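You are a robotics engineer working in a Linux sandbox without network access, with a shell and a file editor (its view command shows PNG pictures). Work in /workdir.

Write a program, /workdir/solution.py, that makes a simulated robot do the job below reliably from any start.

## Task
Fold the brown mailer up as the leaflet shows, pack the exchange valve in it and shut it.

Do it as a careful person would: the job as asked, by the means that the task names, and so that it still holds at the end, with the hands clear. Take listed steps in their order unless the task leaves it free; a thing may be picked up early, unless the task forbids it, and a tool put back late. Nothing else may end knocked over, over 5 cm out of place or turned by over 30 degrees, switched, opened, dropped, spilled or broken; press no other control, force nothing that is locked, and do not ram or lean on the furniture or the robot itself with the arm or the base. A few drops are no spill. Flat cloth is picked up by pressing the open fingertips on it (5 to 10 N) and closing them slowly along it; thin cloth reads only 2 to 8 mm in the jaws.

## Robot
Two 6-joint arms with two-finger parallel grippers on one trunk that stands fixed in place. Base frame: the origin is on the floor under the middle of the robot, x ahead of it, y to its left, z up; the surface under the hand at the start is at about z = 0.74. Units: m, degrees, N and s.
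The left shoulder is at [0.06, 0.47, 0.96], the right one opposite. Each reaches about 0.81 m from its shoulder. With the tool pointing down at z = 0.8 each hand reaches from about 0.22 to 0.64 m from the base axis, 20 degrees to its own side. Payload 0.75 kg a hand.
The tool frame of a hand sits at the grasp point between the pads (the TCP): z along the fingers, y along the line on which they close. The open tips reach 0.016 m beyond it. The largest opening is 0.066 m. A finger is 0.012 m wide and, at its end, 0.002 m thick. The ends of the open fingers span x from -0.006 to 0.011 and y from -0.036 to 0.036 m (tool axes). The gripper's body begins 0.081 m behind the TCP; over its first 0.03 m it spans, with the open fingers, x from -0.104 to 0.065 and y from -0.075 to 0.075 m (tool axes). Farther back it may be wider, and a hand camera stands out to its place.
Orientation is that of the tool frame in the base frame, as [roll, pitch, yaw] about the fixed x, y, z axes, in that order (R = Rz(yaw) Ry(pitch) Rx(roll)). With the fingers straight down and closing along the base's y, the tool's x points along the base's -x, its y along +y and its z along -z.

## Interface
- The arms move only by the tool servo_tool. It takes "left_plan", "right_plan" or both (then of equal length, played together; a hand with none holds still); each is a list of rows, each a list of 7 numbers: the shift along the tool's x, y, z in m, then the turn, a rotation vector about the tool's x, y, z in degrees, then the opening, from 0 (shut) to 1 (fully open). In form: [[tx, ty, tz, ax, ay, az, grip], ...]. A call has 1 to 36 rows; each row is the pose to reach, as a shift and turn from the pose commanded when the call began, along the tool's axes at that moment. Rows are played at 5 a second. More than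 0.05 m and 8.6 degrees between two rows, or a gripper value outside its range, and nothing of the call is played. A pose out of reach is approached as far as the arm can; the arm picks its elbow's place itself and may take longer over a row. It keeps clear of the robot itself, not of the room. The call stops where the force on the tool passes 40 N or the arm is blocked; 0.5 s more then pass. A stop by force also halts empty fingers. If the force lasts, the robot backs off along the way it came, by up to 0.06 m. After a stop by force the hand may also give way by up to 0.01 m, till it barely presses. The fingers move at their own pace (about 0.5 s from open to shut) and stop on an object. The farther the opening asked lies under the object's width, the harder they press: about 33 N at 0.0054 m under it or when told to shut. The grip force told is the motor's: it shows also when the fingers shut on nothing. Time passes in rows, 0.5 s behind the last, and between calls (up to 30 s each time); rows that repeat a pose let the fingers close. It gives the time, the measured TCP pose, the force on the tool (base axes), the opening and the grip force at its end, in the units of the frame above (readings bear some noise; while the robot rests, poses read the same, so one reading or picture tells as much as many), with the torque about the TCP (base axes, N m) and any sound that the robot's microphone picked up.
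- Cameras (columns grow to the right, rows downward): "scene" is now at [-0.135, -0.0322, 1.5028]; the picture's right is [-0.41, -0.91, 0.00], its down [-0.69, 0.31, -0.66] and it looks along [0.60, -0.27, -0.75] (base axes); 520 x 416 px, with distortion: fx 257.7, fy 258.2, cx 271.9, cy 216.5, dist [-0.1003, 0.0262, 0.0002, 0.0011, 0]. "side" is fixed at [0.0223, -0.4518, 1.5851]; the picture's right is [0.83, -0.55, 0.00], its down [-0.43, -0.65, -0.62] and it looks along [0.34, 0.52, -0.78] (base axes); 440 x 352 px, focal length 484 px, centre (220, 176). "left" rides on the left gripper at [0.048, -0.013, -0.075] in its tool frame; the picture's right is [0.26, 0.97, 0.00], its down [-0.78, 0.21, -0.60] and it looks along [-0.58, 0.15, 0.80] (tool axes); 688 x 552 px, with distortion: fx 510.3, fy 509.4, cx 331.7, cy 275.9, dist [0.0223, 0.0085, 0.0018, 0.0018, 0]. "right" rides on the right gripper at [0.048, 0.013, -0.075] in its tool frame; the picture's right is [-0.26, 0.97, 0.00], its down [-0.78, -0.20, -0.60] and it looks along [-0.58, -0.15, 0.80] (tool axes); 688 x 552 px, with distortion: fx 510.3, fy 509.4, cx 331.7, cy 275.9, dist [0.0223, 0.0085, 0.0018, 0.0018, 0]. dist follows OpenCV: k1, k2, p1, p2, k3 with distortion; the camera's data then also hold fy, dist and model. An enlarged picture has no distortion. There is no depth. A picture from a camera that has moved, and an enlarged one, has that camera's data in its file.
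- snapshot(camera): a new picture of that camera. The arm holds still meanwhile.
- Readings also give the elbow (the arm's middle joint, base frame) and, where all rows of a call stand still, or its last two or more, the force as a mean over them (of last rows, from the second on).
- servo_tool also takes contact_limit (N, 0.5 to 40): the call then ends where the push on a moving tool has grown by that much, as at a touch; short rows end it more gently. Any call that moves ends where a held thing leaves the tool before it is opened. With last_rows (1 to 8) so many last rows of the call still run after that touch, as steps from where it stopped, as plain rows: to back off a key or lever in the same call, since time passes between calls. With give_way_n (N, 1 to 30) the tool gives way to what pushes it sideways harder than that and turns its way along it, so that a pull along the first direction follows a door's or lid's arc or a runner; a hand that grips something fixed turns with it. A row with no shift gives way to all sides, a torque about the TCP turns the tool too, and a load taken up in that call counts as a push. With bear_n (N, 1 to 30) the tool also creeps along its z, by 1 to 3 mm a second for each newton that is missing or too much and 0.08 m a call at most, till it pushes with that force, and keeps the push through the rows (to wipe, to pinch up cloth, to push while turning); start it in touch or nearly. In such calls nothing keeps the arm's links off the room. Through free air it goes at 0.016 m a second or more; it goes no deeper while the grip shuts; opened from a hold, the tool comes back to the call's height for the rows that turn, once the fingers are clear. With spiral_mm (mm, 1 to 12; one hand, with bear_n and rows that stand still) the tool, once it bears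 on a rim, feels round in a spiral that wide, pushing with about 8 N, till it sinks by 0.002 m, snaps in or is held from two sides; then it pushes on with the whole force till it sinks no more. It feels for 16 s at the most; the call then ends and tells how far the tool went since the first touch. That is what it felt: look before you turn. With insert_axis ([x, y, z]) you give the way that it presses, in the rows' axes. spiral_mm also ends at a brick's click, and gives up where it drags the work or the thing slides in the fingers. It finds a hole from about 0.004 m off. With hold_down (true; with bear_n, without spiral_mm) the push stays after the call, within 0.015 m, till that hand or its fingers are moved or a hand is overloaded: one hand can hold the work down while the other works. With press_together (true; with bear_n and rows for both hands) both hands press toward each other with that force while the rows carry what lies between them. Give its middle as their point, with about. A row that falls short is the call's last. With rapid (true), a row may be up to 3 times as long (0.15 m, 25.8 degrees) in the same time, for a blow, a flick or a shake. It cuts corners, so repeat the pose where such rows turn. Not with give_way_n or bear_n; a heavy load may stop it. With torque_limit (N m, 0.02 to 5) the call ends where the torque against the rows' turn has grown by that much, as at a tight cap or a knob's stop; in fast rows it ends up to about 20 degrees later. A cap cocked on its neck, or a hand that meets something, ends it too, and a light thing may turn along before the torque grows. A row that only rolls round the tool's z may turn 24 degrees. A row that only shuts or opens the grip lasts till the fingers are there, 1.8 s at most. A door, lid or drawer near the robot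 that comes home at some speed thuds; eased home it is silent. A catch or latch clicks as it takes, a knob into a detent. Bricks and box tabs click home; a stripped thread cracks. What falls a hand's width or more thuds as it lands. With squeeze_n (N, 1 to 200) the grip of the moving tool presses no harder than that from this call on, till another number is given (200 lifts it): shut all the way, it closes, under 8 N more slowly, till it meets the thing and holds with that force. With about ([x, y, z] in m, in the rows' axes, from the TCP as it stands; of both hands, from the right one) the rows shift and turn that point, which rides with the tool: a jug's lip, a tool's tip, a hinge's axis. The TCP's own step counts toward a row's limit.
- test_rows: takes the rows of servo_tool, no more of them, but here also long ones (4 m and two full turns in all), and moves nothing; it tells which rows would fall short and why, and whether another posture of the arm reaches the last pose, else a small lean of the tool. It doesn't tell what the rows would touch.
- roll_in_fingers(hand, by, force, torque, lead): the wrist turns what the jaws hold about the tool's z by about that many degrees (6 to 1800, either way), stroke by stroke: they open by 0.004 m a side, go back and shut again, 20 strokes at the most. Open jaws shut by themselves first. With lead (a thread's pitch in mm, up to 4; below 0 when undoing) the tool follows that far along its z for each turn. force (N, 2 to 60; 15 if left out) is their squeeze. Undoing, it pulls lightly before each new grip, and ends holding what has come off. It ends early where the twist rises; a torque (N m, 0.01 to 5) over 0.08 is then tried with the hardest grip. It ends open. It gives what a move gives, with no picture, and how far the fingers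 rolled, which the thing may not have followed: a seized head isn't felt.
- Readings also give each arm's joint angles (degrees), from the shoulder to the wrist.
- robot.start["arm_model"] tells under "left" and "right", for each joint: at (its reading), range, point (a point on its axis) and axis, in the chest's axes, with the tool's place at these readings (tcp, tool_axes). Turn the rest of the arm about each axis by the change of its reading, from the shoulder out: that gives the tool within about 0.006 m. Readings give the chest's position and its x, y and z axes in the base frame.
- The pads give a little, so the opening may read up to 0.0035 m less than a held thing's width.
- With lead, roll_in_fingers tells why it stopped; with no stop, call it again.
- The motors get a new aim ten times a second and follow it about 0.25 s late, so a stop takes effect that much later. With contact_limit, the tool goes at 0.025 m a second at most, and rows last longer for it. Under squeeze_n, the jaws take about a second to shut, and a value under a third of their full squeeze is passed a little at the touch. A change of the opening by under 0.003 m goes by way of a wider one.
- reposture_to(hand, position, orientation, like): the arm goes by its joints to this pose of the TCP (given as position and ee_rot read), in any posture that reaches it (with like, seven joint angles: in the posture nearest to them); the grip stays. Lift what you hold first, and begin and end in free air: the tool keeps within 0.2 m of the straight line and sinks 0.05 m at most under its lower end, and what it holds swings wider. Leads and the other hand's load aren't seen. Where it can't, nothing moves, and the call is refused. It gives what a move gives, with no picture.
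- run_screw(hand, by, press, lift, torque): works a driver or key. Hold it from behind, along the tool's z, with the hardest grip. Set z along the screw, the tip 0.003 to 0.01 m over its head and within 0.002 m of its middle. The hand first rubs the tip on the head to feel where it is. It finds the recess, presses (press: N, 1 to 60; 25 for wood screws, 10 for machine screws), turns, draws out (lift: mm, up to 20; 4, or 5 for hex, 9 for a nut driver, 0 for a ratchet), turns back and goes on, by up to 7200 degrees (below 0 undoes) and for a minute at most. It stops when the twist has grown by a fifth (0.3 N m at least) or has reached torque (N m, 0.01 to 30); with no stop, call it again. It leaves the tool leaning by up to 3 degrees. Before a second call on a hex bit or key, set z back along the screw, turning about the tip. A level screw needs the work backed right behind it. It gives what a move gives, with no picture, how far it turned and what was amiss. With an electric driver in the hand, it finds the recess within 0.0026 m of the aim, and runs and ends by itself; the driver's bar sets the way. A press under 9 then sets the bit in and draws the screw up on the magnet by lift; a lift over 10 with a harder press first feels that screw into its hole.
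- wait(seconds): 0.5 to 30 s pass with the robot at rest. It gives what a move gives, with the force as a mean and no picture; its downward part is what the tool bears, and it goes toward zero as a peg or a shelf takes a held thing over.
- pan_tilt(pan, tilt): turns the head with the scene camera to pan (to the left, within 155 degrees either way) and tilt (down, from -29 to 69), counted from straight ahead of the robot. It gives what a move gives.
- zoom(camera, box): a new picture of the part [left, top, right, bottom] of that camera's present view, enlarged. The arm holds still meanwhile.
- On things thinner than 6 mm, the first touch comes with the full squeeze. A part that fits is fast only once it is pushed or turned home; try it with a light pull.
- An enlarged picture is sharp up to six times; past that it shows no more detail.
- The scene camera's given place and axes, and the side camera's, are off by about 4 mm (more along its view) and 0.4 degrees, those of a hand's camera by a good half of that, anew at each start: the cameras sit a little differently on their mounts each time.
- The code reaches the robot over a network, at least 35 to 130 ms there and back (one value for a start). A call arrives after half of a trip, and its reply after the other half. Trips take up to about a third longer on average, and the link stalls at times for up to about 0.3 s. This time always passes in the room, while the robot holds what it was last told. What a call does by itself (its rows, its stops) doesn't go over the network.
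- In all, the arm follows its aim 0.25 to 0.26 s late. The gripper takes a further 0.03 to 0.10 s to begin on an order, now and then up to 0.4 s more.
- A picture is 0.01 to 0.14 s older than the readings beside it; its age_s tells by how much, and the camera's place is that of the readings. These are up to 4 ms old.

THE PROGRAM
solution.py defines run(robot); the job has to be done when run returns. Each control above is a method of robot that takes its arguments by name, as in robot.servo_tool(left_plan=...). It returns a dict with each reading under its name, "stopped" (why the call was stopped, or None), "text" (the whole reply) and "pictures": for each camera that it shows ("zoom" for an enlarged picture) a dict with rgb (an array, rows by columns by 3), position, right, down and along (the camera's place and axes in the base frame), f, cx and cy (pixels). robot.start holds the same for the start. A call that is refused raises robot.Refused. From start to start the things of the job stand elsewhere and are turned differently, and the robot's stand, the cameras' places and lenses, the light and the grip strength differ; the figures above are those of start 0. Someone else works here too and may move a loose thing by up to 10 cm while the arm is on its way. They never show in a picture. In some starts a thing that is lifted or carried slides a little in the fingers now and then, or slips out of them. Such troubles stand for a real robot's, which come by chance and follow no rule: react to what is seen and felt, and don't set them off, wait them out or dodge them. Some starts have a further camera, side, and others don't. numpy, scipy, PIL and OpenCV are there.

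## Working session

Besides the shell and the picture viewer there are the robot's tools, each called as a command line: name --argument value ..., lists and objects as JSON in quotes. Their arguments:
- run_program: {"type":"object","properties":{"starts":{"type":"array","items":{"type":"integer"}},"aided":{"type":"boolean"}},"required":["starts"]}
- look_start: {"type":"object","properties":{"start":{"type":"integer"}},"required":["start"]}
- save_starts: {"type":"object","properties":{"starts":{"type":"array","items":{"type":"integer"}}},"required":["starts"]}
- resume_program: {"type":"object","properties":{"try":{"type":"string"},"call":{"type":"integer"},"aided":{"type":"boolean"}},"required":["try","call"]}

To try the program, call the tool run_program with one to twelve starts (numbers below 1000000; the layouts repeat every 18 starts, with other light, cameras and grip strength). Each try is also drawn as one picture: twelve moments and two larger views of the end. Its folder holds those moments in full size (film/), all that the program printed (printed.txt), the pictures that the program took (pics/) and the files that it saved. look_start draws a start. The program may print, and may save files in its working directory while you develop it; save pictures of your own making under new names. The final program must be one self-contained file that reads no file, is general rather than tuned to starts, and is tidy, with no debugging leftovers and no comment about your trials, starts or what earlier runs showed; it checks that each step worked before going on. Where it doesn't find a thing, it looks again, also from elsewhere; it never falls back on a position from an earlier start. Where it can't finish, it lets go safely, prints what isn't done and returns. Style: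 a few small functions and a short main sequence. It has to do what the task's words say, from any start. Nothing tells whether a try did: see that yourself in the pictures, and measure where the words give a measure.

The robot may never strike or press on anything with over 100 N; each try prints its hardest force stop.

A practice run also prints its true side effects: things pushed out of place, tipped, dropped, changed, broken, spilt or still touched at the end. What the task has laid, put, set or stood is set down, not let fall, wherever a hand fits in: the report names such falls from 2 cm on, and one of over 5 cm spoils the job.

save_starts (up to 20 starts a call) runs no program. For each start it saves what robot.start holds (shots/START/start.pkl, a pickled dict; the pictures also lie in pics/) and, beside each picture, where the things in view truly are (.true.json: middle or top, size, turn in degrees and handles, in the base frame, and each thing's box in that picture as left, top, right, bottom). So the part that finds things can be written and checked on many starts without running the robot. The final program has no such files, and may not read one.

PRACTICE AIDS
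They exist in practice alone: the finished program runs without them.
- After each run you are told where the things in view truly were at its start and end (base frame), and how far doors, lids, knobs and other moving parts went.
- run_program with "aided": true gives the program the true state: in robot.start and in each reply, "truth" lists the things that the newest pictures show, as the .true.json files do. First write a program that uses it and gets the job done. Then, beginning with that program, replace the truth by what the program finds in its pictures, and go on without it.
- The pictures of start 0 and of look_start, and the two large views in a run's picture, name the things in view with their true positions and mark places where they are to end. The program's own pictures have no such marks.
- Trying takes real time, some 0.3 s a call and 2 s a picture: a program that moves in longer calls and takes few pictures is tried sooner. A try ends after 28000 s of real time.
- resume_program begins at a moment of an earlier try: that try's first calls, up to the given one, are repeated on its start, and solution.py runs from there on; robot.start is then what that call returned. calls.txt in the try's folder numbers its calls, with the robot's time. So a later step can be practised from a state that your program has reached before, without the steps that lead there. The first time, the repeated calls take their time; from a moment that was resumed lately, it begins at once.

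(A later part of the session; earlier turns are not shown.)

```bash
cd /workdir; wc -l p/*.py; cat mk; cat p/a_base.py
```

```text
  309 p/a_base.py
  241 p/b_sight.py
  100 p/b_survey.py
  411 p/c_steps.py
   74 p/d_main.py
   80 p/dev.py
   30 p/e1.py
   31 p/e2.py
    7 p/e3.py
   13 p/e4.py
    3 p/e5.py
   21 p/e6.py
   22 p/e7.py
 1342 total
#!/bin/bash
# mk file.py [rundir-glob call]
cd /workdir; cat p/a_base.py p/b_*.py p/dev.py p/c_steps.py p/d_main.py "$1" > solution.py
if [ -n "$2" ]; then python -c "
import pickle,base64,glob
d=glob.glob('runs/$2')[0]; o=open(d+'/states.pkl','rb'); S={}
try:
    while 1: n,s,r=pickle.load(o); S[n]=s
except EOFError: pass
print('RESUME=',base64.b64encode(S[$3]))" >> solution.py; fi
python -m py_compile solution.py
"""Folds the roll-end mailer as its leaflet shows, packs the exchange valve and shuts the lid.

Lengths are in mm and angles in degrees. Most poses are given in the box frame: its origin is on the
table under the middle of the box's bottom, X points to the right, Y to the lid and Z up.
"""
import re

import cv2
import numpy as np
from scipy.spatial.transform import Rotation

TABLE = 740.0
LEFT, RIGHT = -1, 1
SIDES = (LEFT, RIGHT)
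NAME = {LEFT: 'left', RIGHT: 'right'}


class Trouble(Exception):
    """A step did not go as it should."""


# ---------------------------------------------------------------- poses

def vec(*values):
    return np.array(values, float)


def unit(v):
    return np.asarray(v, float) / np.linalg.norm(v)


def turn(rotvec):
    return cv2.Rodrigues(np.radians(np.asarray(rotvec, float)))[0]


def rotvec(R):
    return Rotation.from_matrix(R).as_rotvec(degrees=True)


def rx(a):
    return turn([a, 0, 0])


def ry(a):
    return turn([0, a, 0])


def rz(a):
    return turn([0, 0, a])


def pose(p=(0, 0, 0), R=np.eye(3)):
    T = np.eye(4)
    T[:3, :3], T[:3, 3] = R, p
    return T


def place(x, y, yaw):
    return pose((x, y, TABLE), rz(yaw))


def heading(T):
    return np.degrees(np.arctan2(T[1, 0], T[0, 0]))


def carry(T, points):
    return np.asarray(points, float) @ T[:3, :3].T + T[:3, 3]


def tool(side, out=0, back=0, spin=0):
    """Fingers down, closing along Y, camera outward; then spun, leaned outward and leaned back."""
    return rx(-back) @ ry(side * out) @ rz(side * spin) @ np.diag([side, -side, -1.0])


# ---------------------------------------------------------------- the mailer

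CARD = 3.0
WALL = [(-95, 59), (95, 59), (95, 117), (-95, 117)]
NOTCH = [(10.6, 117), (9, 111), (5, 107.5), (0, 106.3), (-5, 107.5), (-9, 111), (-10.6, 117)]
EAR = [(95, 62.4), (146, 62.4), (149.8, 66), (149.8, 99.2), (124, 113.3), (95, 115.3)]
INNER = [(163, 57), (219, 53.5), (219, 42.5), (222.3, 40.5), (222.3, 22), (219, 20)]
WING = [(87.2, 119.3), (94, 120), (100, 122.7), (106, 127), (112, 133), (124, 148.5), (136, 168),
        (136, 207.5), (87.2, 224.5)]
FLAP = [(82.5, 231.3), (82.5, 260), (81, 269), (76, 277), (69, 281.7), (60, 283)]


def panels():
    """name -> (parent, direction away from the crease, the crease's place on it, outline when flat)"""
    def rect(x0, x1, y0, y1):
        return np.array([(x0, y0), (x1, y0), (x1, y1), (x0, y1)], float)

    table = {
        'bottom': (None, (0, 0), 0, rect(-98.3, 98.3, -59, 59)),
        'front': ('bottom', (0, -1), 59, np.array(WALL[:3] + NOTCH + WALL[3:]) * (1, -1)),
        'back': ('bottom', (0, 1), 59, rect(-95, 95, 59, 117.2)),
        'lid': ('back', (0, 1), 117.2, rect(-87.2, 87.2, 117.2, 231.3)),
        'flap': ('lid', (0, 1), 231.3, np.vstack([FLAP, np.array(FLAP[::-1]) * (-1, 1)]))}
    for s in SIDES:
        for name, parent, at, outline in (
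                ('front ear', 'front', 95, np.array(EAR) * (1, -1)),
                ('back ear', 'back', 95, np.array(EAR)),
                ('outer', 'bottom', 98.3, rect(98.3, 156.4, -60.5, 60.5)),
                ('top', ('outer', s), 156.4, rect(156.4, 163, -57, 57)),
                ('inner', ('top', s), 163, np.vstack([INNER, np.array(INNER[::-1]) * (1, -1)])),
                ('wing', 'lid', 87.2, np.array(WING))):
            table[name, s] = (parent, (s, 0), at, outline * (s, 1))
    return table


PANELS = panels()


def folded(name, angles):
    """Takes a panel from the flat blank to where it is with the creases at these angles."""
    parent, away, at, _ = PANELS[name]
    if parent is None:
        return np.eye(4)
    R = turn(vec(away[1], -away[0], 0) * angles.get(name, 0))
    crease = vec(away[0] * at, away[1] * at, CARD / 2)
    return folded(parent, angles) @ pose(crease - R @ crease, R)


# ---------------------------------------------------------------- the arms

UPPER, ELBOW_SET, FOREARM, HAND, TIP, JAWS = 300.0, 60.0, 300.0, 215.6, 16.0, 66.0
FLANGE = ry(90)
SAG = vec(0, .17, .15, .8, .5, .5)          # degrees a joint hangs, per N m of weight
SOFT = vec(.53, .23, .215, 1, .7, 1.2)      # degrees a joint gives, per N m of load
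STICK = vec(.25, .15, .42, .12, .12, .25)   # degrees a joint trails by its friction
STICK_LOAD = vec(0, .085, 0, 0, 0, 0)       # and per N m of weight
LOWEST, HIGHEST = vec(-175, -104, 2, -175, -105, -175), vec(175, 70, 178, 175, 126, 175)


def shoulder(side):
    return vec(60, -470 * side, 960)


def chain(side, q):
    """The pose of the fingertips, and a point and the axis of each joint."""
    top = shoulder(side)
    R0 = rz(side * q[0])
    R1 = R0 @ ry(q[1])
    R2 = R1 @ ry(q[2] - 90)
    R3 = R2 @ rx(side * q[3])
    R4 = R3 @ ry(q[4])
    R = R4 @ rx(side * q[5]) @ FLANGE
    elbow = top + R1 @ (ELBOW_SET, 0, UPPER)
    wrist = elbow + FOREARM * R2[:, 0]
    axes = [side * R0[:, 2], R0[:, 1], R1[:, 1], side * R2[:, 0], R3[:, 1], side * R4[:, 0]]
    return pose(wrist + HAND * R[:, 2], R), np.array([top, top, elbow, wrist, wrist, wrist]), np.array(axes)


def joints_for(side, T):
    """The two sets of joint angles that put the fingertips at T: with the wrist bent as usual, and flipped."""
    d = T[:3, 3] - HAND * T[:3, 2] - shoulder(side)
    reach, upper = np.linalg.norm(d), np.hypot(ELBOW_SET, UPPER)
    if reach > upper + FOREARM:
        raise Trouble(f'a place is out of the {NAME[side]} arm\'s reach')
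    bend = np.degrees(np.arctan2(ELBOW_SET, UPPER))
    q0 = np.degrees(np.arctan2(d[1], d[0]))
    q1 = 90 - bend - np.degrees(np.arctan2(d[2], np.hypot(d[0], d[1]))
                                + np.arccos((upper ** 2 + reach ** 2 - FOREARM ** 2) / (2 * upper * reach)))
    q2 = 180 + bend - np.degrees(np.arccos((upper ** 2 + FOREARM ** 2 - reach ** 2) / (2 * upper * FOREARM)))
    a, b, c = Rotation.from_matrix((rz(q0) @ ry(q1 + q2 - 90)).T @ T[:3, :3] @ FLANGE.T).as_euler('XYX', True)
    return np.array([(side * q0, q1, q2, side * a, b, side * c),
                     (side * q0, q1, q2, side * (a - 180 * np.sign(a)), -b, side * (c - 180 * np.sign(c)))])


def nearest(postures, q):
    return postures[np.abs(postures - q).sum(1).argmin()]


class Arm:
    """One arm: how its readings differ from the truth, and what it was last told."""

    def __init__(self, side, reading):
        self.side, self.name = side, NAME[side]
        self.offset, self.base, self.holds = np.zeros(6), np.eye(4), 0
        self.rest(reading)

    def rest(self, reading):
        """At the start and after a stop, the arm is told to be where it is."""
        self.play, self.force = np.zeros(6), np.zeros(3)
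        self.q = self.read(reading)
        self.told = chain(self.side, self.q)[0]
        self.grip = min(JAWS, 1000 * reading[self.name + '_width'])

    def read(self, reading):
        rough = np.delete(reading[self.name + '_joint angles'], 2)
        R = Rotation.from_euler('xyz', reading[self.name + '_ee_rot'], degrees=True).as_matrix()
        T = pose(1000 * vec(*reading[self.name + '_position']) + TIP * R[:, 2], R)
        fine = nearest(joints_for(self.side, T), rough)
        return (fine + rough) / 2 if np.abs(fine - rough).max() < 1 else rough

    def true_pose(self, q):
        return self.base @ chain(self.side, q + self.offset)[0]

    def solve(self, T):
        return joints_for(self.side, np.linalg.inv(self.base) @ T) - self.offset

    def order(self):
        """The pose to ask for, so that the soft joints come to rest at self.q, pushing with self.force."""
        T, points, axes = chain(self.side, self.q)
        masses = ((1, .8, points[1:3].mean(0)), (2, .7, points[2:4].mean(0)),
                  (5, .85, points[3] + 75 * T[:3, 2] - 10 * T[:3, 0]))
        weight = sum(np.cross(axes, at - points)[:, 2] * -9.81e-3 * kg * (np.arange(6) <= last)
                     for last, kg, at in masses)
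        load = np.cross(axes, T[:3, 3] - points) @ self.force / 1000
        lead = SOFT * load - SAG * weight + self.play * (STICK + STICK_LOAD * np.abs(weight))
        if np.any(self.q + lead < LOWEST) or np.any(self.q + lead > HIGHEST):
            raise Trouble(f'a joint of the {self.name} arm would reach its end')
        self.told = chain(self.side, self.q + lead)[0]
        return self.told


def tcp(T):
    return (T[:3, 3] - TIP * T[:3, 2]) / 1000


class Cell:
    """The robot with both arms, and what is known of the mailer."""

    def __init__(self, robot):
        self.robot, self.reading = robot, robot.start
        self.arms = {s: Arm(s, robot.start) for s in SIDES}
        self.box, self.angles, self.valve = place(360, 0, -90), dict.fromkeys(PANELS, 0.0), None
        self.head, self.overview = np.eye(4), None

    def call(self, control, **arguments):
        reply = getattr(self.robot, control)(**arguments)
        if 'left_position' in reply:
            self.reading = reply
        return reply

    def tips(self, side):
        """Where the fingertips are, in the box frame."""
        arm = self.arms[side]
        return np.linalg.inv(self.box) @ arm.true_pose(arm.read(self.reading))

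    def aim(self, side):
        """Where the fingertips were sent, in the box frame."""
        arm = self.arms[side]
        return np.linalg.inv(self.box) @ arm.true_pose(arm.q)

    def width(self, side):
        return 1000 * self.reading[NAME[side] + '_width']

    def jump(self, side, T, flip=False):
        """Goes by the joints, through free air, to a pose in the base frame; flip bends the wrist the other way."""
        arm = self.arms[side]
        q = arm.solve(T)[int(flip)]
        arm.play, arm.q, arm.force = np.sign(q - arm.read(self.reading)), q, np.zeros(3)
        T = arm.order()
        self.call('reposture_to', hand=arm.name, position=tcp(T).tolist(), like=np.insert(q, 2, 0).tolist(),
                  orientation=Rotation.from_matrix(T[:3, :3]).as_euler('xyz', True).tolist())

    def steps(self, side, way, speed):
        """Cuts a list of waypoints into rows of (pose, opening, force), all in the box frame."""
        arm, rows = self.arms[side], []
        T, grip, force = self.aim(side), arm.grip, self.box[:3, :3].T @ arm.force
        for point in way:
            goal = point['T'] if 'T' in point else pose(point.get('p', T[:3, 3]), point.get('R', T[:3, :3]))
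            shift = goal[:3, 3] + point.get('by', 0) - T[:3, 3]
            spin = rotvec(T[:3, :3].T @ goal[:3, :3])
            opening, push = point.get('grip', grip) - grip, np.subtract(point.get('force', force), force)
            count = max(point.get('rows', 1), int(np.ceil(max(
                np.linalg.norm(shift) * 5 / point.get('speed', speed) + np.linalg.norm(push) / 10,
                np.linalg.norm(spin) / 6.5 + np.linalg.norm(push) / 20))))
            rows += [(pose(T[:3, 3] + shift * k, T[:3, :3] @ turn(spin * k)), grip + opening * k, force + push * k)
                     for k in np.arange(1, count + 1) / count]
            T, grip, force = rows[-1]
        return rows

    def plan(self, side, rows):
        """Turns rows into those that servo_tool takes."""
        arm = self.arms[side]
        start, plan = arm.told, []
        for T, arm.grip, force in rows:
            q = nearest(arm.solve(self.box @ T), arm.q)
            arm.play = np.clip(arm.play + (q - arm.q) / .08, -1, 1)
            arm.q, arm.force = q, self.box[:3, :3] @ force
            arm.holds *= arm.grip < 1
            goal = arm.order()
            plan.append([*(start[:3, :3].T @ (tcp(goal) - tcp(start))),
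                         *rotvec(start[:3, :3].T @ goal[:3, :3]), np.clip(arm.grip / JAWS, 0, 1)])
        return np.round(plan, 6).tolist()

    def move(self, ways, speed=150, **options):
        """Moves the hands along their waypoints: dicts of T or p and R, by, grip, force, rows and speed."""
        rows = {s: self.steps(s, way, speed) for s, way in ways.items()}
        while count := max(map(len, rows.values())):
            rows = {s: own + own[-1:] * (count - len(own)) for s, own in rows.items()}
            plans = {NAME[s] + '_plan': self.plan(s, own[:36]) for s, own in rows.items()}
            stopped = self.call('servo_tool', **plans, **options)['stopped']
            if any(self.width(s) < arm.holds for s, arm in self.arms.items()):
                raise Trouble('a hand has lost its hold')
            if not stopped:
                rows = {s: own[36:] for s, own in rows.items()}
                continue
            if 'left the tool' not in stopped:
                raise Trouble(f'a move was stopped ({stopped})')
            # Card that slides between the fingers counts as a thing let go, and both arms go slack where they are.
            row = int(re.search(r'in row (\d+)|$', stopped).group(1) or 36)
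            left = {s: rows[s][min(row, count) - 1:] if s in rows else self.steps(s, [{}], speed) for s in SIDES}
            for s, arm in self.arms.items():
                arm.rest(self.reading)
                arm.grip = left[s][0][1]
            rows = {s: self.steps(s, [{}] + [dict(T=T, grip=grip, force=force) for T, grip, force in own], 200)
                    for s, own in left.items()}
```

```bash
cd /workdir; cat p/c_steps.py
```

```text
# ---------------------------------------------------------------- moves

FREE = dict(force=(0, 0, 0), rows=2)
FLAT_PLACE, VALVE_ASIDE = place(306, 0, -90), place(576, -290, -90)


def corner(R, grip=0, toward=(0, 0, -1)):
    """From the middle of the fingertips to the lowest inner corner of the finger that lies that way."""
    y = R[:, 1] * np.sign(R[:, 1] @ toward + 1e-9)
    return y * grip / 2 + R[:, 0] * (2.5 + 6 * np.clip(-10 * R[2, 0], -1, 1))


def rest_place(side):
    return vec(side * 290, -15, 200)


def enter(c, side, R, flip=False):
    """Takes up an orientation out at the side, where the hand has room to swing."""
    c.jump(side, c.box @ pose(rest_place(side), R), flip)


def grab(c, side, way, least=1, most=4.5):
    """Goes along the waypoints, shuts the jaws and checks that they hold something of the right width."""
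    c.move({side: way + [dict(grip=0, rows=5), dict(rows=2)]})
    if not least < c.width(side) < most:
        raise Trouble(f'the {NAME[side]} hand has missed its grip')
    c.arms[side].holds = least


def withdraw(c):
    """Lets go and takes both hands out of the way, back along their fingers."""
    for s, arm in c.arms.items():
        arm.rest(c.reading)
        arm.holds, T = 0, c.aim(s)
        if np.linalg.norm(T[:3, 3] - rest_place(s)) > 60:
            c.move({s: [dict(grip=min(JAWS, arm.grip + 15 * (arm.grip > 1)), rows=3), dict(T=T @ pose((0, 0, -75))),
                        dict(by=vec(s * 40, 0, 50)), dict(p=rest_place(s))]}, speed=100, squeeze_n=200)
        enter(c, s, tool(s, 25))


def press(c, spots, force):
    """Puts shut fingertips on the card and presses; spots gives (x, y, orientation) for each hand."""
    ways = {}
    for s, (x, y, R) in spots.items():
        enter(c, s, R)
        p = vec(x, y, CARD + 2 * abs(R[2, 1])) - corner(R)
        ways[s] = [dict(p=p + (s * 40, 0, 120), grip=0), dict(p=p + (0, 0, 10)), dict(p=p, speed=30),
                   dict(force=(0, 0, -force), rows=3)]
    c.move(ways)


def let_go(c, *sides):
    c.move({s: [FREE, dict(by=vec(0, 0, 10), speed=50), dict(by=vec(s * 40, 0, 110)), dict(p=rest_place(s), speed=190)]
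            for s in sides})


def slide(c, goal, forces):
    """Both hands move on as they are, and take the blank along."""
    step = np.linalg.inv(c.box) @ goal
    ways = {}
    for s in SIDES:
        T = step @ c.aim(s)
        rub = -.4 * forces[s][2] * unit(T[:3, 3] - c.aim(s)[:3, 3])
        ways[s] = [dict(force=forces[s] + rub, rows=3), dict(T=T, rows=20), dict(force=forces[s], rows=2)]
    c.move(ways, speed=190)
    c.box = goal


def drag(c, goal):
    """Slides the blank over the table, with the fingertips on two spots that are in easy reach all the way."""
    spots = np.array([(s * x, y, 0) for s in SIDES for x, y in ((0, 0), (64, 0), (128, 0), (195, 0), (122, 85), (108, 185))])
    x, y, _ = np.stack([carry(T, spots) for T in (c.box, goal)]).T
    left, right = ((np.hypot(x - 360, y + 140 * s) + 20 * (290 - x).clip(0)).max(1) for s in SIDES)
    cost = left[:, None] + right + 20 * (255 - (y[:, None] - y).min(2)).clip(0)
    R = rz((heading(goal) - heading(c.box)) / 2)
    press(c, {s: (*spots[k, :2], R @ tool(s, 29, 10)) for s, k in zip(SIDES, np.unravel_index(cost.argmin(), cost.shape))}, 6)
    slide(c, goal, {s: (0, 0, -6) for s in SIDES})
    let_go(c, *SIDES)


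def pry(c, side, panel, spot, inward, R, push, upto):
    """Lifts a flat panel by friction: a fingertip pushes on its cut edge and swings up round the crease.

    The other hand is pressing the blank down and takes up most of the push.
    """
    inward, spot = unit(inward), vec(*spot, 0)
    off = corner(R, 40, -inward)
    start = spot - 5 * inward - off
    c.move({side: [dict(p=start + (0, 0, 110), R=R, grip=40), dict(p=start + (0, 0, 8)),
                   dict(p=start, speed=20), dict(force=(0, 0, -5), rows=2)]})
    table = vec(0, 0, c.tips(side)[2, 3] + off[2])
    hold = c.box[:3, :3].T @ c.arms[-side].force
    c.move({side: [dict(p=start + table, force=4 * inward - (0, 0, 5), rows=2), dict(p=spot + table - off, rows=3),
                   dict(force=push * inward - (0, 0, 5), rows=4)],
            -side: [dict(rows=5), dict(force=hold - .6 * push * inward, rows=4)]})
    tell(c,'push %.1f'%table[2],SIDES)
    _, away, at, outline = PANELS[panel]
    peak = 2 * np.ptp(outline @ away[::-1]) / (spot[:2] @ away - at)
    way = [dict(force=push * inward, rows=2)]
    for a in range(3, upto + 1, 3):
        T = folded(panel, {**c.angles, panel: a})
        lift = peak * np.interp(a, (0, 15, 25, 45), (.3, 1, 1, .55))
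        way.append(dict(p=carry(T, spot) + table - off, force=T[:3, :3] @ (push * inward + (0, 0, lift))))
    c.move({side: way}); tell(c,'pried',SIDES)
    c.move({-side: [dict(force=hold, rows=2)], side: [FREE]})


def scoop(side, lean, back=0):
    """Closing along X with the camera to the back, leaned so that the outer finger is a ramp."""
    return ry(side * lean) @ tool(side, 0, back, 90)


def wing_grasp(back, wing, depth=111):
    T = folded(('wing', LEFT), {'back': back, ('wing', LEFT): wing})
    return T @ pose((-depth, 182, CARD / 2), rx(-90) @ tool(LEFT, 78))


def raise_wing(c):
    press(c, {RIGHT: (-5, 185, tool(RIGHT, 35, -15, 0))}, 15)
    enter(c, LEFT, scoop(LEFT, 35), flip=True)
    pry(c, LEFT, ('wing', LEFT), (-136, 188), (1, 0, 0), scoop(LEFT, 35), 13, 39)
    c.call('wait', seconds=2)
    c.move({LEFT: [FREE, dict(by=vec(-25, 0, 0)), dict(by=vec(-30, 0, 100)), dict(p=rest_place(LEFT))]})
    let_go(c, RIGHT)


def fold_back(c):
    press(c, {RIGHT: (-30, -10, tool(RIGHT, 25, -3, 15))}, 15)
    T = wing_grasp(0, 36)
    R = T[:3, :3]
    under = vec(-112, 182, 1) - corner(R, 30)
    enter(c, LEFT, R, flip=True)
    grab(c, LEFT, [dict(p=under + (-45, 0, 70), grip=30), dict(p=under + (-40, 0, 8)), dict(p=under + (-35, 0, 0), speed=30),
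                   dict(p=under, speed=50), dict(T=T, grip=0, rows=5)])
    tell(c,'pinch',SIDES)

    def at(a, lift, down):
        return dict(T=wing_grasp(a, np.interp(a, (10, 45, 90, 145), (36, 3, 0, -18))), force=rx(a) @ (0, -down, lift))

    c.move({LEFT: [at(a, np.interp(a, (0, 15, 25, 45), (.5, 3, 3, 1.6)), -1) for a in range(3, 82, 3)]}); tell(c,'80',SIDES)
    slide(c, place(420, 0, -90), {LEFT: (0, -1.5, 0), RIGHT: (0, 0, -6)}); tell(c,'slid',SIDES)
    c.move({LEFT: [at(81, 1.5, 4)]})
    let_go(c, RIGHT)
    c.move({LEFT: [at(a, 1.5, np.interp(a, (95, 152), (5, 2))) for a in range(84, 153, 4)]}); tell(c,'over',[LEFT])
    c.call('wait', seconds=16)
    c.move({LEFT: [at(a, 0, 3) for a in range(148, 87, -6)] + [at(85, 0, 0)]})
    c.move({LEFT: [dict(grip=40, rows=3), dict(by=vec(-70, 0, 0)), dict(p=rest_place(LEFT))]}); tell(c,'off',[LEFT])


def tipped(angle):
    """The blank tipped up about its back crease."""
    R = rx(-angle)
    return pose((0, 59, 0) - R @ (0, 59, 0), R)


def raise_front(c):
    hold = wing_grasp(c.angles['back'], 5)
    enter(c, LEFT, hold[:3, :3], flip=True)
    grab(c, LEFT, [dict(p=hold[:3, 3] - (70, 0, 0), grip=45), dict(T=hold, speed=80)])
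    c.move({LEFT: [dict(T=tipped(a) @ hold) for a in range(3, 31, 3)]}); tell(c,'tipped',[LEFT])

    def at(tip, a, down=0):
        T = tipped(tip) @ folded('front', {'front': a}) @ pose((40, -84, CARD / 2), rx(90) @ tool(RIGHT))
        return dict(T=T, force=(0, 0, -down))

    T = at(15, 21)['T']
    enter(c, RIGHT, T[:3, :3])
    grab(c, RIGHT, [dict(p=T[:3, 3] + (190, 25, 80), grip=JAWS), dict(p=T[:3, 3] + (140, 12, 8)), dict(T=T)])
    tell(c,'both',SIDES)
    c.move({RIGHT: [at(15 - k, 21 + 3 * k, 3) for k in range(1, 16)],
             LEFT: [dict(T=wing_grasp(c.angles['back'] - 30 + 2.8 * k, 5)) for k in range(1, 16)]})
    c.move({LEFT: [dict(T=wing_grasp(86, 5)), dict(grip=45, rows=3), dict(by=vec(-70, 0, 0)), dict(p=rest_place(LEFT))]})
    c.move({RIGHT: [at(0, a, 3) for a in range(69, 109, 3)]})
    c.call('wait', seconds=2)
    c.move({RIGHT: [at(0, a, 1) for a in range(100, 59, -5)] + [dict(grip=25, force=(0, 0, 0), rows=3), dict(by=vec(0, -22, 40)),
                    dict(by=vec(60, 0, 80)), dict(p=rest_place(RIGHT))]})


def fold_front(c):
    press(c, {RIGHT: (108, 14, tool(RIGHT, 40, 0))}, 12)
    R = tool(LEFT, 10, -20)
    enter(c, LEFT, R)

    def at(a, push=0):
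        T = folded('front', {'front': a})
        return dict(p=carry(T, (35, -104, 0)) - corner(R, 25, (0, -1, 0)), force=T[:3, 2] * push)

    first = at(30)['p']
    c.move({LEFT: [dict(p=(-120, -130, 150), grip=25), dict(p=first + (0, 0, 60)), dict(p=first, speed=80)]
            + [at(a, 3.5 * (a > 45)) for a in range(35, 144, 6)]}); tell(c,'over',SIDES)
    c.call('wait', seconds=16)
    c.move({LEFT: [at(a) for a in range(130, 69, -15)]
            + [dict(by=vec(0, -10, 45)), dict(p=(-150, -110, 150)), dict(p=rest_place(LEFT))]})
    let_go(c, RIGHT)


def fold_ears(c, s):
    press(c, {-s: (-s * 128, -5, tool(-s, 29))}, 15)
    for wall, y, R, upto in (('back', 92, tool(s, 58), 140), ('front', -90, tool(s, 20, 0, 45), 150)):
        ear = (wall + ' ear', s)

        def at(a, push=0):
            T = folded(ear, {**c.angles, ear: a})
            swing = np.interp(a, (30, 140), (0, -35 * s * (wall == 'back')))
            return dict(p=carry(T, (s * 134, y, -6)), R=rz(swing) @ R, force=T[:3, 2] * push)

        if c.angles[ear] > 68:
            continue
        enter(c, s, R, flip=wall == 'back')
        first = at(-15)['p']
        c.move({s: [dict(p=first + (s * 60, 0, 70 if wall == 'back' else 110), grip=0), dict(p=first + (s * 25, 0, 15)),
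                    dict(p=first)] + [at(a, 1.5) for a in range(0, upto + 1, 10)]}, speed=100)
        tell(c,wall,[s]); c.call('wait', seconds=6)
        c.move({s: [at(a) for a in range(upto - 15, 59, -15)] + [dict(by=vec(s * 50, 0, 60)), dict(p=rest_place(s))]})
    let_go(c, -s)


def square_walls(c, s):
    R = tool(s, 35)
    enter(c, s, R)
    c.move({s: [dict(p=(s * 175, 115, 135), grip=0), dict(p=(s * 118, 115, 125)), dict(p=(s * 118, 53, 125), speed=60), dict(rows=3),
                dict(p=(s * 118, 80, 125), speed=30), dict(p=(s * 175, 80, 135)), dict(p=(s * 140, -100, 90)), dict(p=(s * 80, -100, 42)),
                dict(p=(s * 80, -61, 42), speed=60), dict(rows=3), dict(p=(s * 80, -75, 42), speed=30), dict(p=(s * 140, -85, 90)), dict(p=rest_place(s))]})


def fold_side(c, s):
    inner, top, outer = ('inner', s), ('top', s), ('outer', s)

    def hand(lean):
        return ry(s * lean) @ tool(s, 0, np.interp(lean, (5, 45), (12, 0)), 90)

    press(c, {-s: (-s * 20, -9, tool(-s, 29, -7, 180))}, 22); tell(c,'held',[-s])
    square_walls(c, s); tell(c,'squared',[-s])
    enter(c, s, hand(45), flip=True)
    pry(c, s, inner, (s * 219, 0), (-s, 0, 0), hand(45), 13, 48)
    c.move({s: [FREE, dict(by=vec(s * 45, 0, 5))]})
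    tell(c,'free')

    def at(o, m, r, lean, push=0, gap=None):
        T = folded(inner, {outer: o, top: m / 2, inner: m / 2})
        p, R = carry(T, (s * (163 + r), -30, 0)), hand(lean)
        grip = 0 if gap is None else (99.8 + gap - s * p[0]) / np.cos(np.radians(lean))
        return dict(p=p - corner(R, grip, (-s, 0, 0)), R=R, grip=grip, force=T[:3, 2] * push)

    way = [dict(p=(s * 235, -30, 8), grip=0, R=hand(50)), dict(p=(s * 208, -30, 7), speed=40)]
    way += [at(o, 30, np.interp(o, (0, 45), (48, 38)), 50, 1.5) for o in range(6, 91, 6)]
    c.move({s: way}); tell(c,'outer up',[s])
    roll(c,s)
    let_go(c, -s)


def roll(c, s):
    def hand(lean):
        return ry(s * lean) @ tool(s, 0, np.interp(lean, (5, 45), (12, 0)), 90)

    def at(outer, top, inner, r, lean=50, push=0, gap=None, drag=0):
        T = folded(('inner', s), {('outer', s): outer, ('top', s): top, ('inner', s): inner})
        p, R = carry(T, (s * (163 + r), -30, 0)), hand(lean)
        grip = 0 if gap is None else min(JAWS, (gap + max(0, 99.8 - s * p[0])) / np.cos(np.radians(lean)))
        return dict(p=p - corner(R, grip, (-s, 0, 0)), R=R, grip=grip, force=T[:3, :3] @ (s * drag, 0, push))

    c.move({s: [{**at(90, 8, 10, 12), 'speed': 60}] + [at(90, t, 14, 12, push=9) for t in range(16, 89, 8)]}); fine(c,s,'arc')
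    c.move({s: [dict(force=(-s * 4, 0, -27), rows=3), dict(rows=2)]})
    c.call('wait', seconds=6); fine(c,s,'bar')
    c.move({s: [dict(force=(0, 0, 0), rows=3), dict(by=vec(0, 0, 15), speed=60), dict(p=(s * 165, -30, 85), speed=80)]}); tell(c,'off',[s])
    way = [{**at(40, 45, 8, 35, 45, gap=32), 'rows': 4}]
    way += [at(o, t, 10, 35, 42, 1.5, gap) for o, t, gap in ((55, 48, 30), (70, 52, 25), (82, 58, 16), (90, 66, 7))]
    c.move({s: way}); tell(c,'up',[s])
    way = []
    for m in range(85, 176, 9):
        top = np.interp(m, (76, 100, 155, 178), (66, 86, 86, 68))
        way.append(at(90, top, m - top, np.interp(m, (105, 150), (35, 45)), np.interp(m, (76, 130), (38, 0)), 3,
                      np.interp(m, (76, 110), (7, 0))))
    c.move({s: way + [dict(grip=0, by=vec(s * 2, 0, 1), rows=4), dict(rows=8)]}); fine(c,s,'pinch')
    c.move({s: [dict(rows=3), dict(force=(0, 0, -18), rows=3), dict(by=vec(0, 0, -7), speed=10), dict(rows=3)]}, squeeze_n=14); fine(c,s,'slid')
    c.move({s: [dict(force=(0, 0, 0), rows=3), dict(grip=20, rows=3), dict(rows=2)]}, squeeze_n=200); fine(c,s,'open')
    R = hand(45)
    p = vec(s * 89, -10, 62) - corner(R, 0, (-s, 0, 0))
    c.move({s: [dict(by=vec(0, 0, 70), speed=100), dict(p=p + (0, 0, 20), R=R, grip=0), dict(p=p, speed=40), dict(force=(0, 0, -25), rows=4), dict(rows=10)]}); fine(c,s,'pressed')
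    let_go(c, s); fine(c,s,'off')


def on_valve(where, lean, back=0, up=0):
    """The right hand's pose with its fingers round the valve's middle, or that much to the back and above."""
    along = pose((where[0, 3], where[1, 3], 0), rz((heading(where) + 90) % 180 - 90))
    return along @ pose((0, back, up + 23), rx(lean)) @ pose((0, 0, -11), tool(RIGHT))


def take_valve(c, lean):
    """Grips the valve, having checked from just above it that it is still there; gives its place."""
    here = find_valve(c)
    for _ in range(3):
        c.jump(RIGHT, c.box @ on_valve(here, lean, -2 * lean, 120))
        c.move({RIGHT: [dict(grip=JAWS), dict(T=on_valve(here, lean, -lean, 55))]})
        seen, quality = search_valve(zoom(c, OVERVIEW))
        note('valve again q%.2f moved %.1f'%(quality,np.linalg.norm(seen[:3,3]-c.valve[:3,3])))
        if quality > .3 and np.linalg.norm(seen[:3, 3] - c.valve[:3, 3]) < 8:
            break
        c.move({RIGHT: [dict(by=vec(0, 0, 110))]})
        enter(c, RIGHT, tool(RIGHT, 25))
        before, here = here, find_valve(c)
        if np.linalg.norm(before[:3, 3] - here[:3, 3]) < 8:
            c.jump(RIGHT, c.box @ on_valve(here, lean, -2 * lean, 120))
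            break
    grab(c, RIGHT, [dict(T=on_valve(here, lean), grip=JAWS, speed=80), dict(rows=2)], 25, 45); tell(c,'grip',[RIGHT])
    return here


def set_valve_aside(c):
    here, there = take_valve(c, 0), np.linalg.inv(c.box) @ VALVE_ASIDE
    c.move({RIGHT: [dict(T=on_valve(here, 0, up=14), force=(0, 0, 3), speed=50), dict(T=on_valve(there, 0, up=14)),
                    dict(T=on_valve(there, 0), force=(0, 0, 0), speed=30), dict(rows=2)]}); tell(c,'set',[RIGHT])
    c.move({RIGHT: [dict(grip=JAWS, rows=4), dict(by=vec(0, 0, 130))]})
    c.jump(RIGHT, place(345, -290, -90) @ pose((0, 0, 200), tool(RIGHT, 25)))


def on_flap(c, s, angle, down=0):
    T = folded('flap', {**c.angles, 'flap': angle}) @ pose((s * 52, 253, CARD / 2), rx(-90) @ tool(s, 58))
    return dict(T=T, force=(0, 0, -down))


def take_flap(c, s):
    T = on_flap(c, s, c.angles['flap'])['T']
    enter(c, s, T[:3, :3], flip=True)
    grab(c, s, [dict(T=T @ pose((0, 0, -70)), grip=50), dict(T=T, speed=80)])
    c.move({s: [on_flap(c, s, c.angles['flap'], 7)]}); tell(c,'flap held',[s])


def leave_flap(c, s):
    c.move({s: [FREE, dict(grip=25, rows=3), dict(T=c.aim(s) @ pose((0, 0, -70))), dict(p=rest_place(s))]})


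def fold_flap(c, s):
    c.move({s: [on_flap(c, s, a, np.interp(a, (0, 100), (8, 5))) for a in range(5, 101, 5)]}); tell(c,'100',[s])
    c.call('wait', seconds=3)
    c.move({s: [on_flap(c, s, a, 5) for a in range(94, 53, -5)]})
    c.angles['flap'] = 54


def fold_wing(c, s):
    wing = ('wing', s)

    def held(a):
        return folded(wing, {**c.angles, wing: a}) @ pose((s * 111, 190, CARD / 2), rx(-90) @ tool(s, 78))

    def squeezed(a, push=0):
        p = carry(folded(wing, {wing: a}), (s * 124, 183, 0))
        grip = p[2] + np.interp(a, (100, 130), (14, -2))
        T = folded('lid', c.angles) @ pose(p - (0, 0, grip / 2), rx(-90) @ tool(s, 78))
        return dict(T=T, grip=grip, force=(-s * push * np.sin(np.radians(a)), 0, 0))

    T = held(c.angles[wing])
    enter(c, s, T[:3, :3], flip=True)
    grab(c, s, [dict(T=T @ pose((0, 0, -70)), grip=50), dict(T=T, speed=80)]); tell(c,'wing held',SIDES)
    if s == LEFT:
        slide(c, place(400, 0, -90), {s: (0, 0, 0), -s: (0, 0, -3)}); tell(c,'slid',SIDES)
    c.move({s: [dict(T=held(a)) for a in range(5, 106, 5)]}); tell(c,'105',SIDES)
    c.call('wait', seconds=3)
    c.move({s: [dict(T=held(a)) for a in range(99, 53, -5)] + [dict(grip=25, rows=3), dict(T=held(54) @ pose((0, 0, -45)))]})
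    c.move({s: [{**squeezed(54), 'by': vec(s * 45, 0, 0)}] + [squeezed(a, 5) for a in range(52, 153, 5)],
            -s: [dict(rows=12), dict(force=(s * 3, 0, -7), rows=5)]}, speed=100); tell(c,'155',SIDES)
    c.call('wait', seconds=7); tell(c,'155',SIDES)
    c.move({s: [squeezed(a) for a in range(140, 109, -15)] + [{**squeezed(90), 'grip': JAWS, 'by': vec(0, -6, 0), 'rows': 3},
                dict(by=vec(s * 70, 0, 0)), dict(p=rest_place(s))], -s: [dict(force=(0, 0, -5), rows=3)]})


def pack(c):
    here = take_valve(c, 13)

    def at(back, up, **more):
        return dict(T=on_valve(np.eye(4), 13, back, up), **more)

    c.move({RIGHT: [dict(T=on_valve(here, 13, up=15), force=(0, 0, 3), speed=50), at(-22, 15, by=vec(280, 0, 0)),
                    dict(by=vec(0, 0, 65))]})
    c.move({RIGHT: [at(-22, 80), at(-22, 35, speed=80), at(6, 12, speed=60), at(6, 3, force=(0, 0, 0), speed=20),
                    dict(rows=2)]}); tell(c,'set',[RIGHT])
    c.move({RIGHT: [dict(grip=46, rows=4), at(-2, 40, speed=60), at(-35, 80), dict(p=rest_place(RIGHT))]})


def fold_lid_side(c, s):
    """One hand holds the tuck flap, and folds it if it is still flat; the other folds the wing."""
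    take_flap(c, -s)
    if c.angles['flap'] < 40:
        fold_flap(c, -s)
    fold_wing(c, s)
    leave_flap(c, -s)


def shut(c):
    def at(lid, flap, push=0):
        back = np.interp(lid, (0, 4, 30, 60), (c.angles['back'], 91, 90, 86))
        T = folded('flap', {'back': back, 'lid': lid, 'flap': flap})
        R = tool(LEFT, 12, np.interp(lid, (0, 55), (-22, -42)))
        return dict(p=carry(T, (30, 258, -1)), R=R, force=T[:3, :3] @ (0, np.interp(lid, (4, 20), (0, 2.5)), push))

    stop = rz(28) @ tool(RIGHT, 52)
    behind = carry(folded('back', c.angles), (55, 90, -6))
    enter(c, RIGHT, stop)
    enter(c, LEFT, at(0, 0)['R'])
    first = at(0, c.angles['flap'] - 5)['p']
    c.move({RIGHT: [dict(p=behind + (130, 40, 40), grip=0), dict(p=behind + (0, 15, 0)), dict(p=behind, speed=30)],
            LEFT: [dict(p=first + (-150, 0, 60), grip=0), dict(p=first + (0, 8, 20)), dict(p=first, speed=60)]}); tell(c,'ready',SIDES)
    way = [at(4, 58, 2), at(7, 72, 3), at(10, 88, 5)] + [at(a, np.interp(a, (10, 30, 60, 70, 82), (88, 98, 106, 106, 97)), 5) for a in range(14, 83, 4)]
    trace(c, {LEFT: way, RIGHT: [dict(rows=14), dict(force=(0, -3, 0), rows=6)]}, 5, speed=100)
    c.call('wait', seconds=3); tell(c,'in',[LEFT])
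    c.move({LEFT: [dict(force=(0, 0, -2), rows=3), dict(by=vec(0, -18, 10), speed=30)], RIGHT: [FREE]}); tell(c,'let',[LEFT])
    c.move({LEFT: [dict(by=vec(0, 0, 45)), dict(p=(0, -35, 120), R=tool(LEFT, 12, -35)), dict(p=(0, -40, 61), speed=50), dict(force=(0, 0, -3), rows=3), dict(rows=5)]}); tell(c,'pressed',[LEFT])
    c.move({LEFT: [FREE, dict(by=vec(0, 0, 60)), dict(p=rest_place(LEFT))],
            RIGHT: [dict(by=vec(0, 15, 0), speed=50), dict(by=vec(130, 25, 40)), dict(p=rest_place(RIGHT))]})
```

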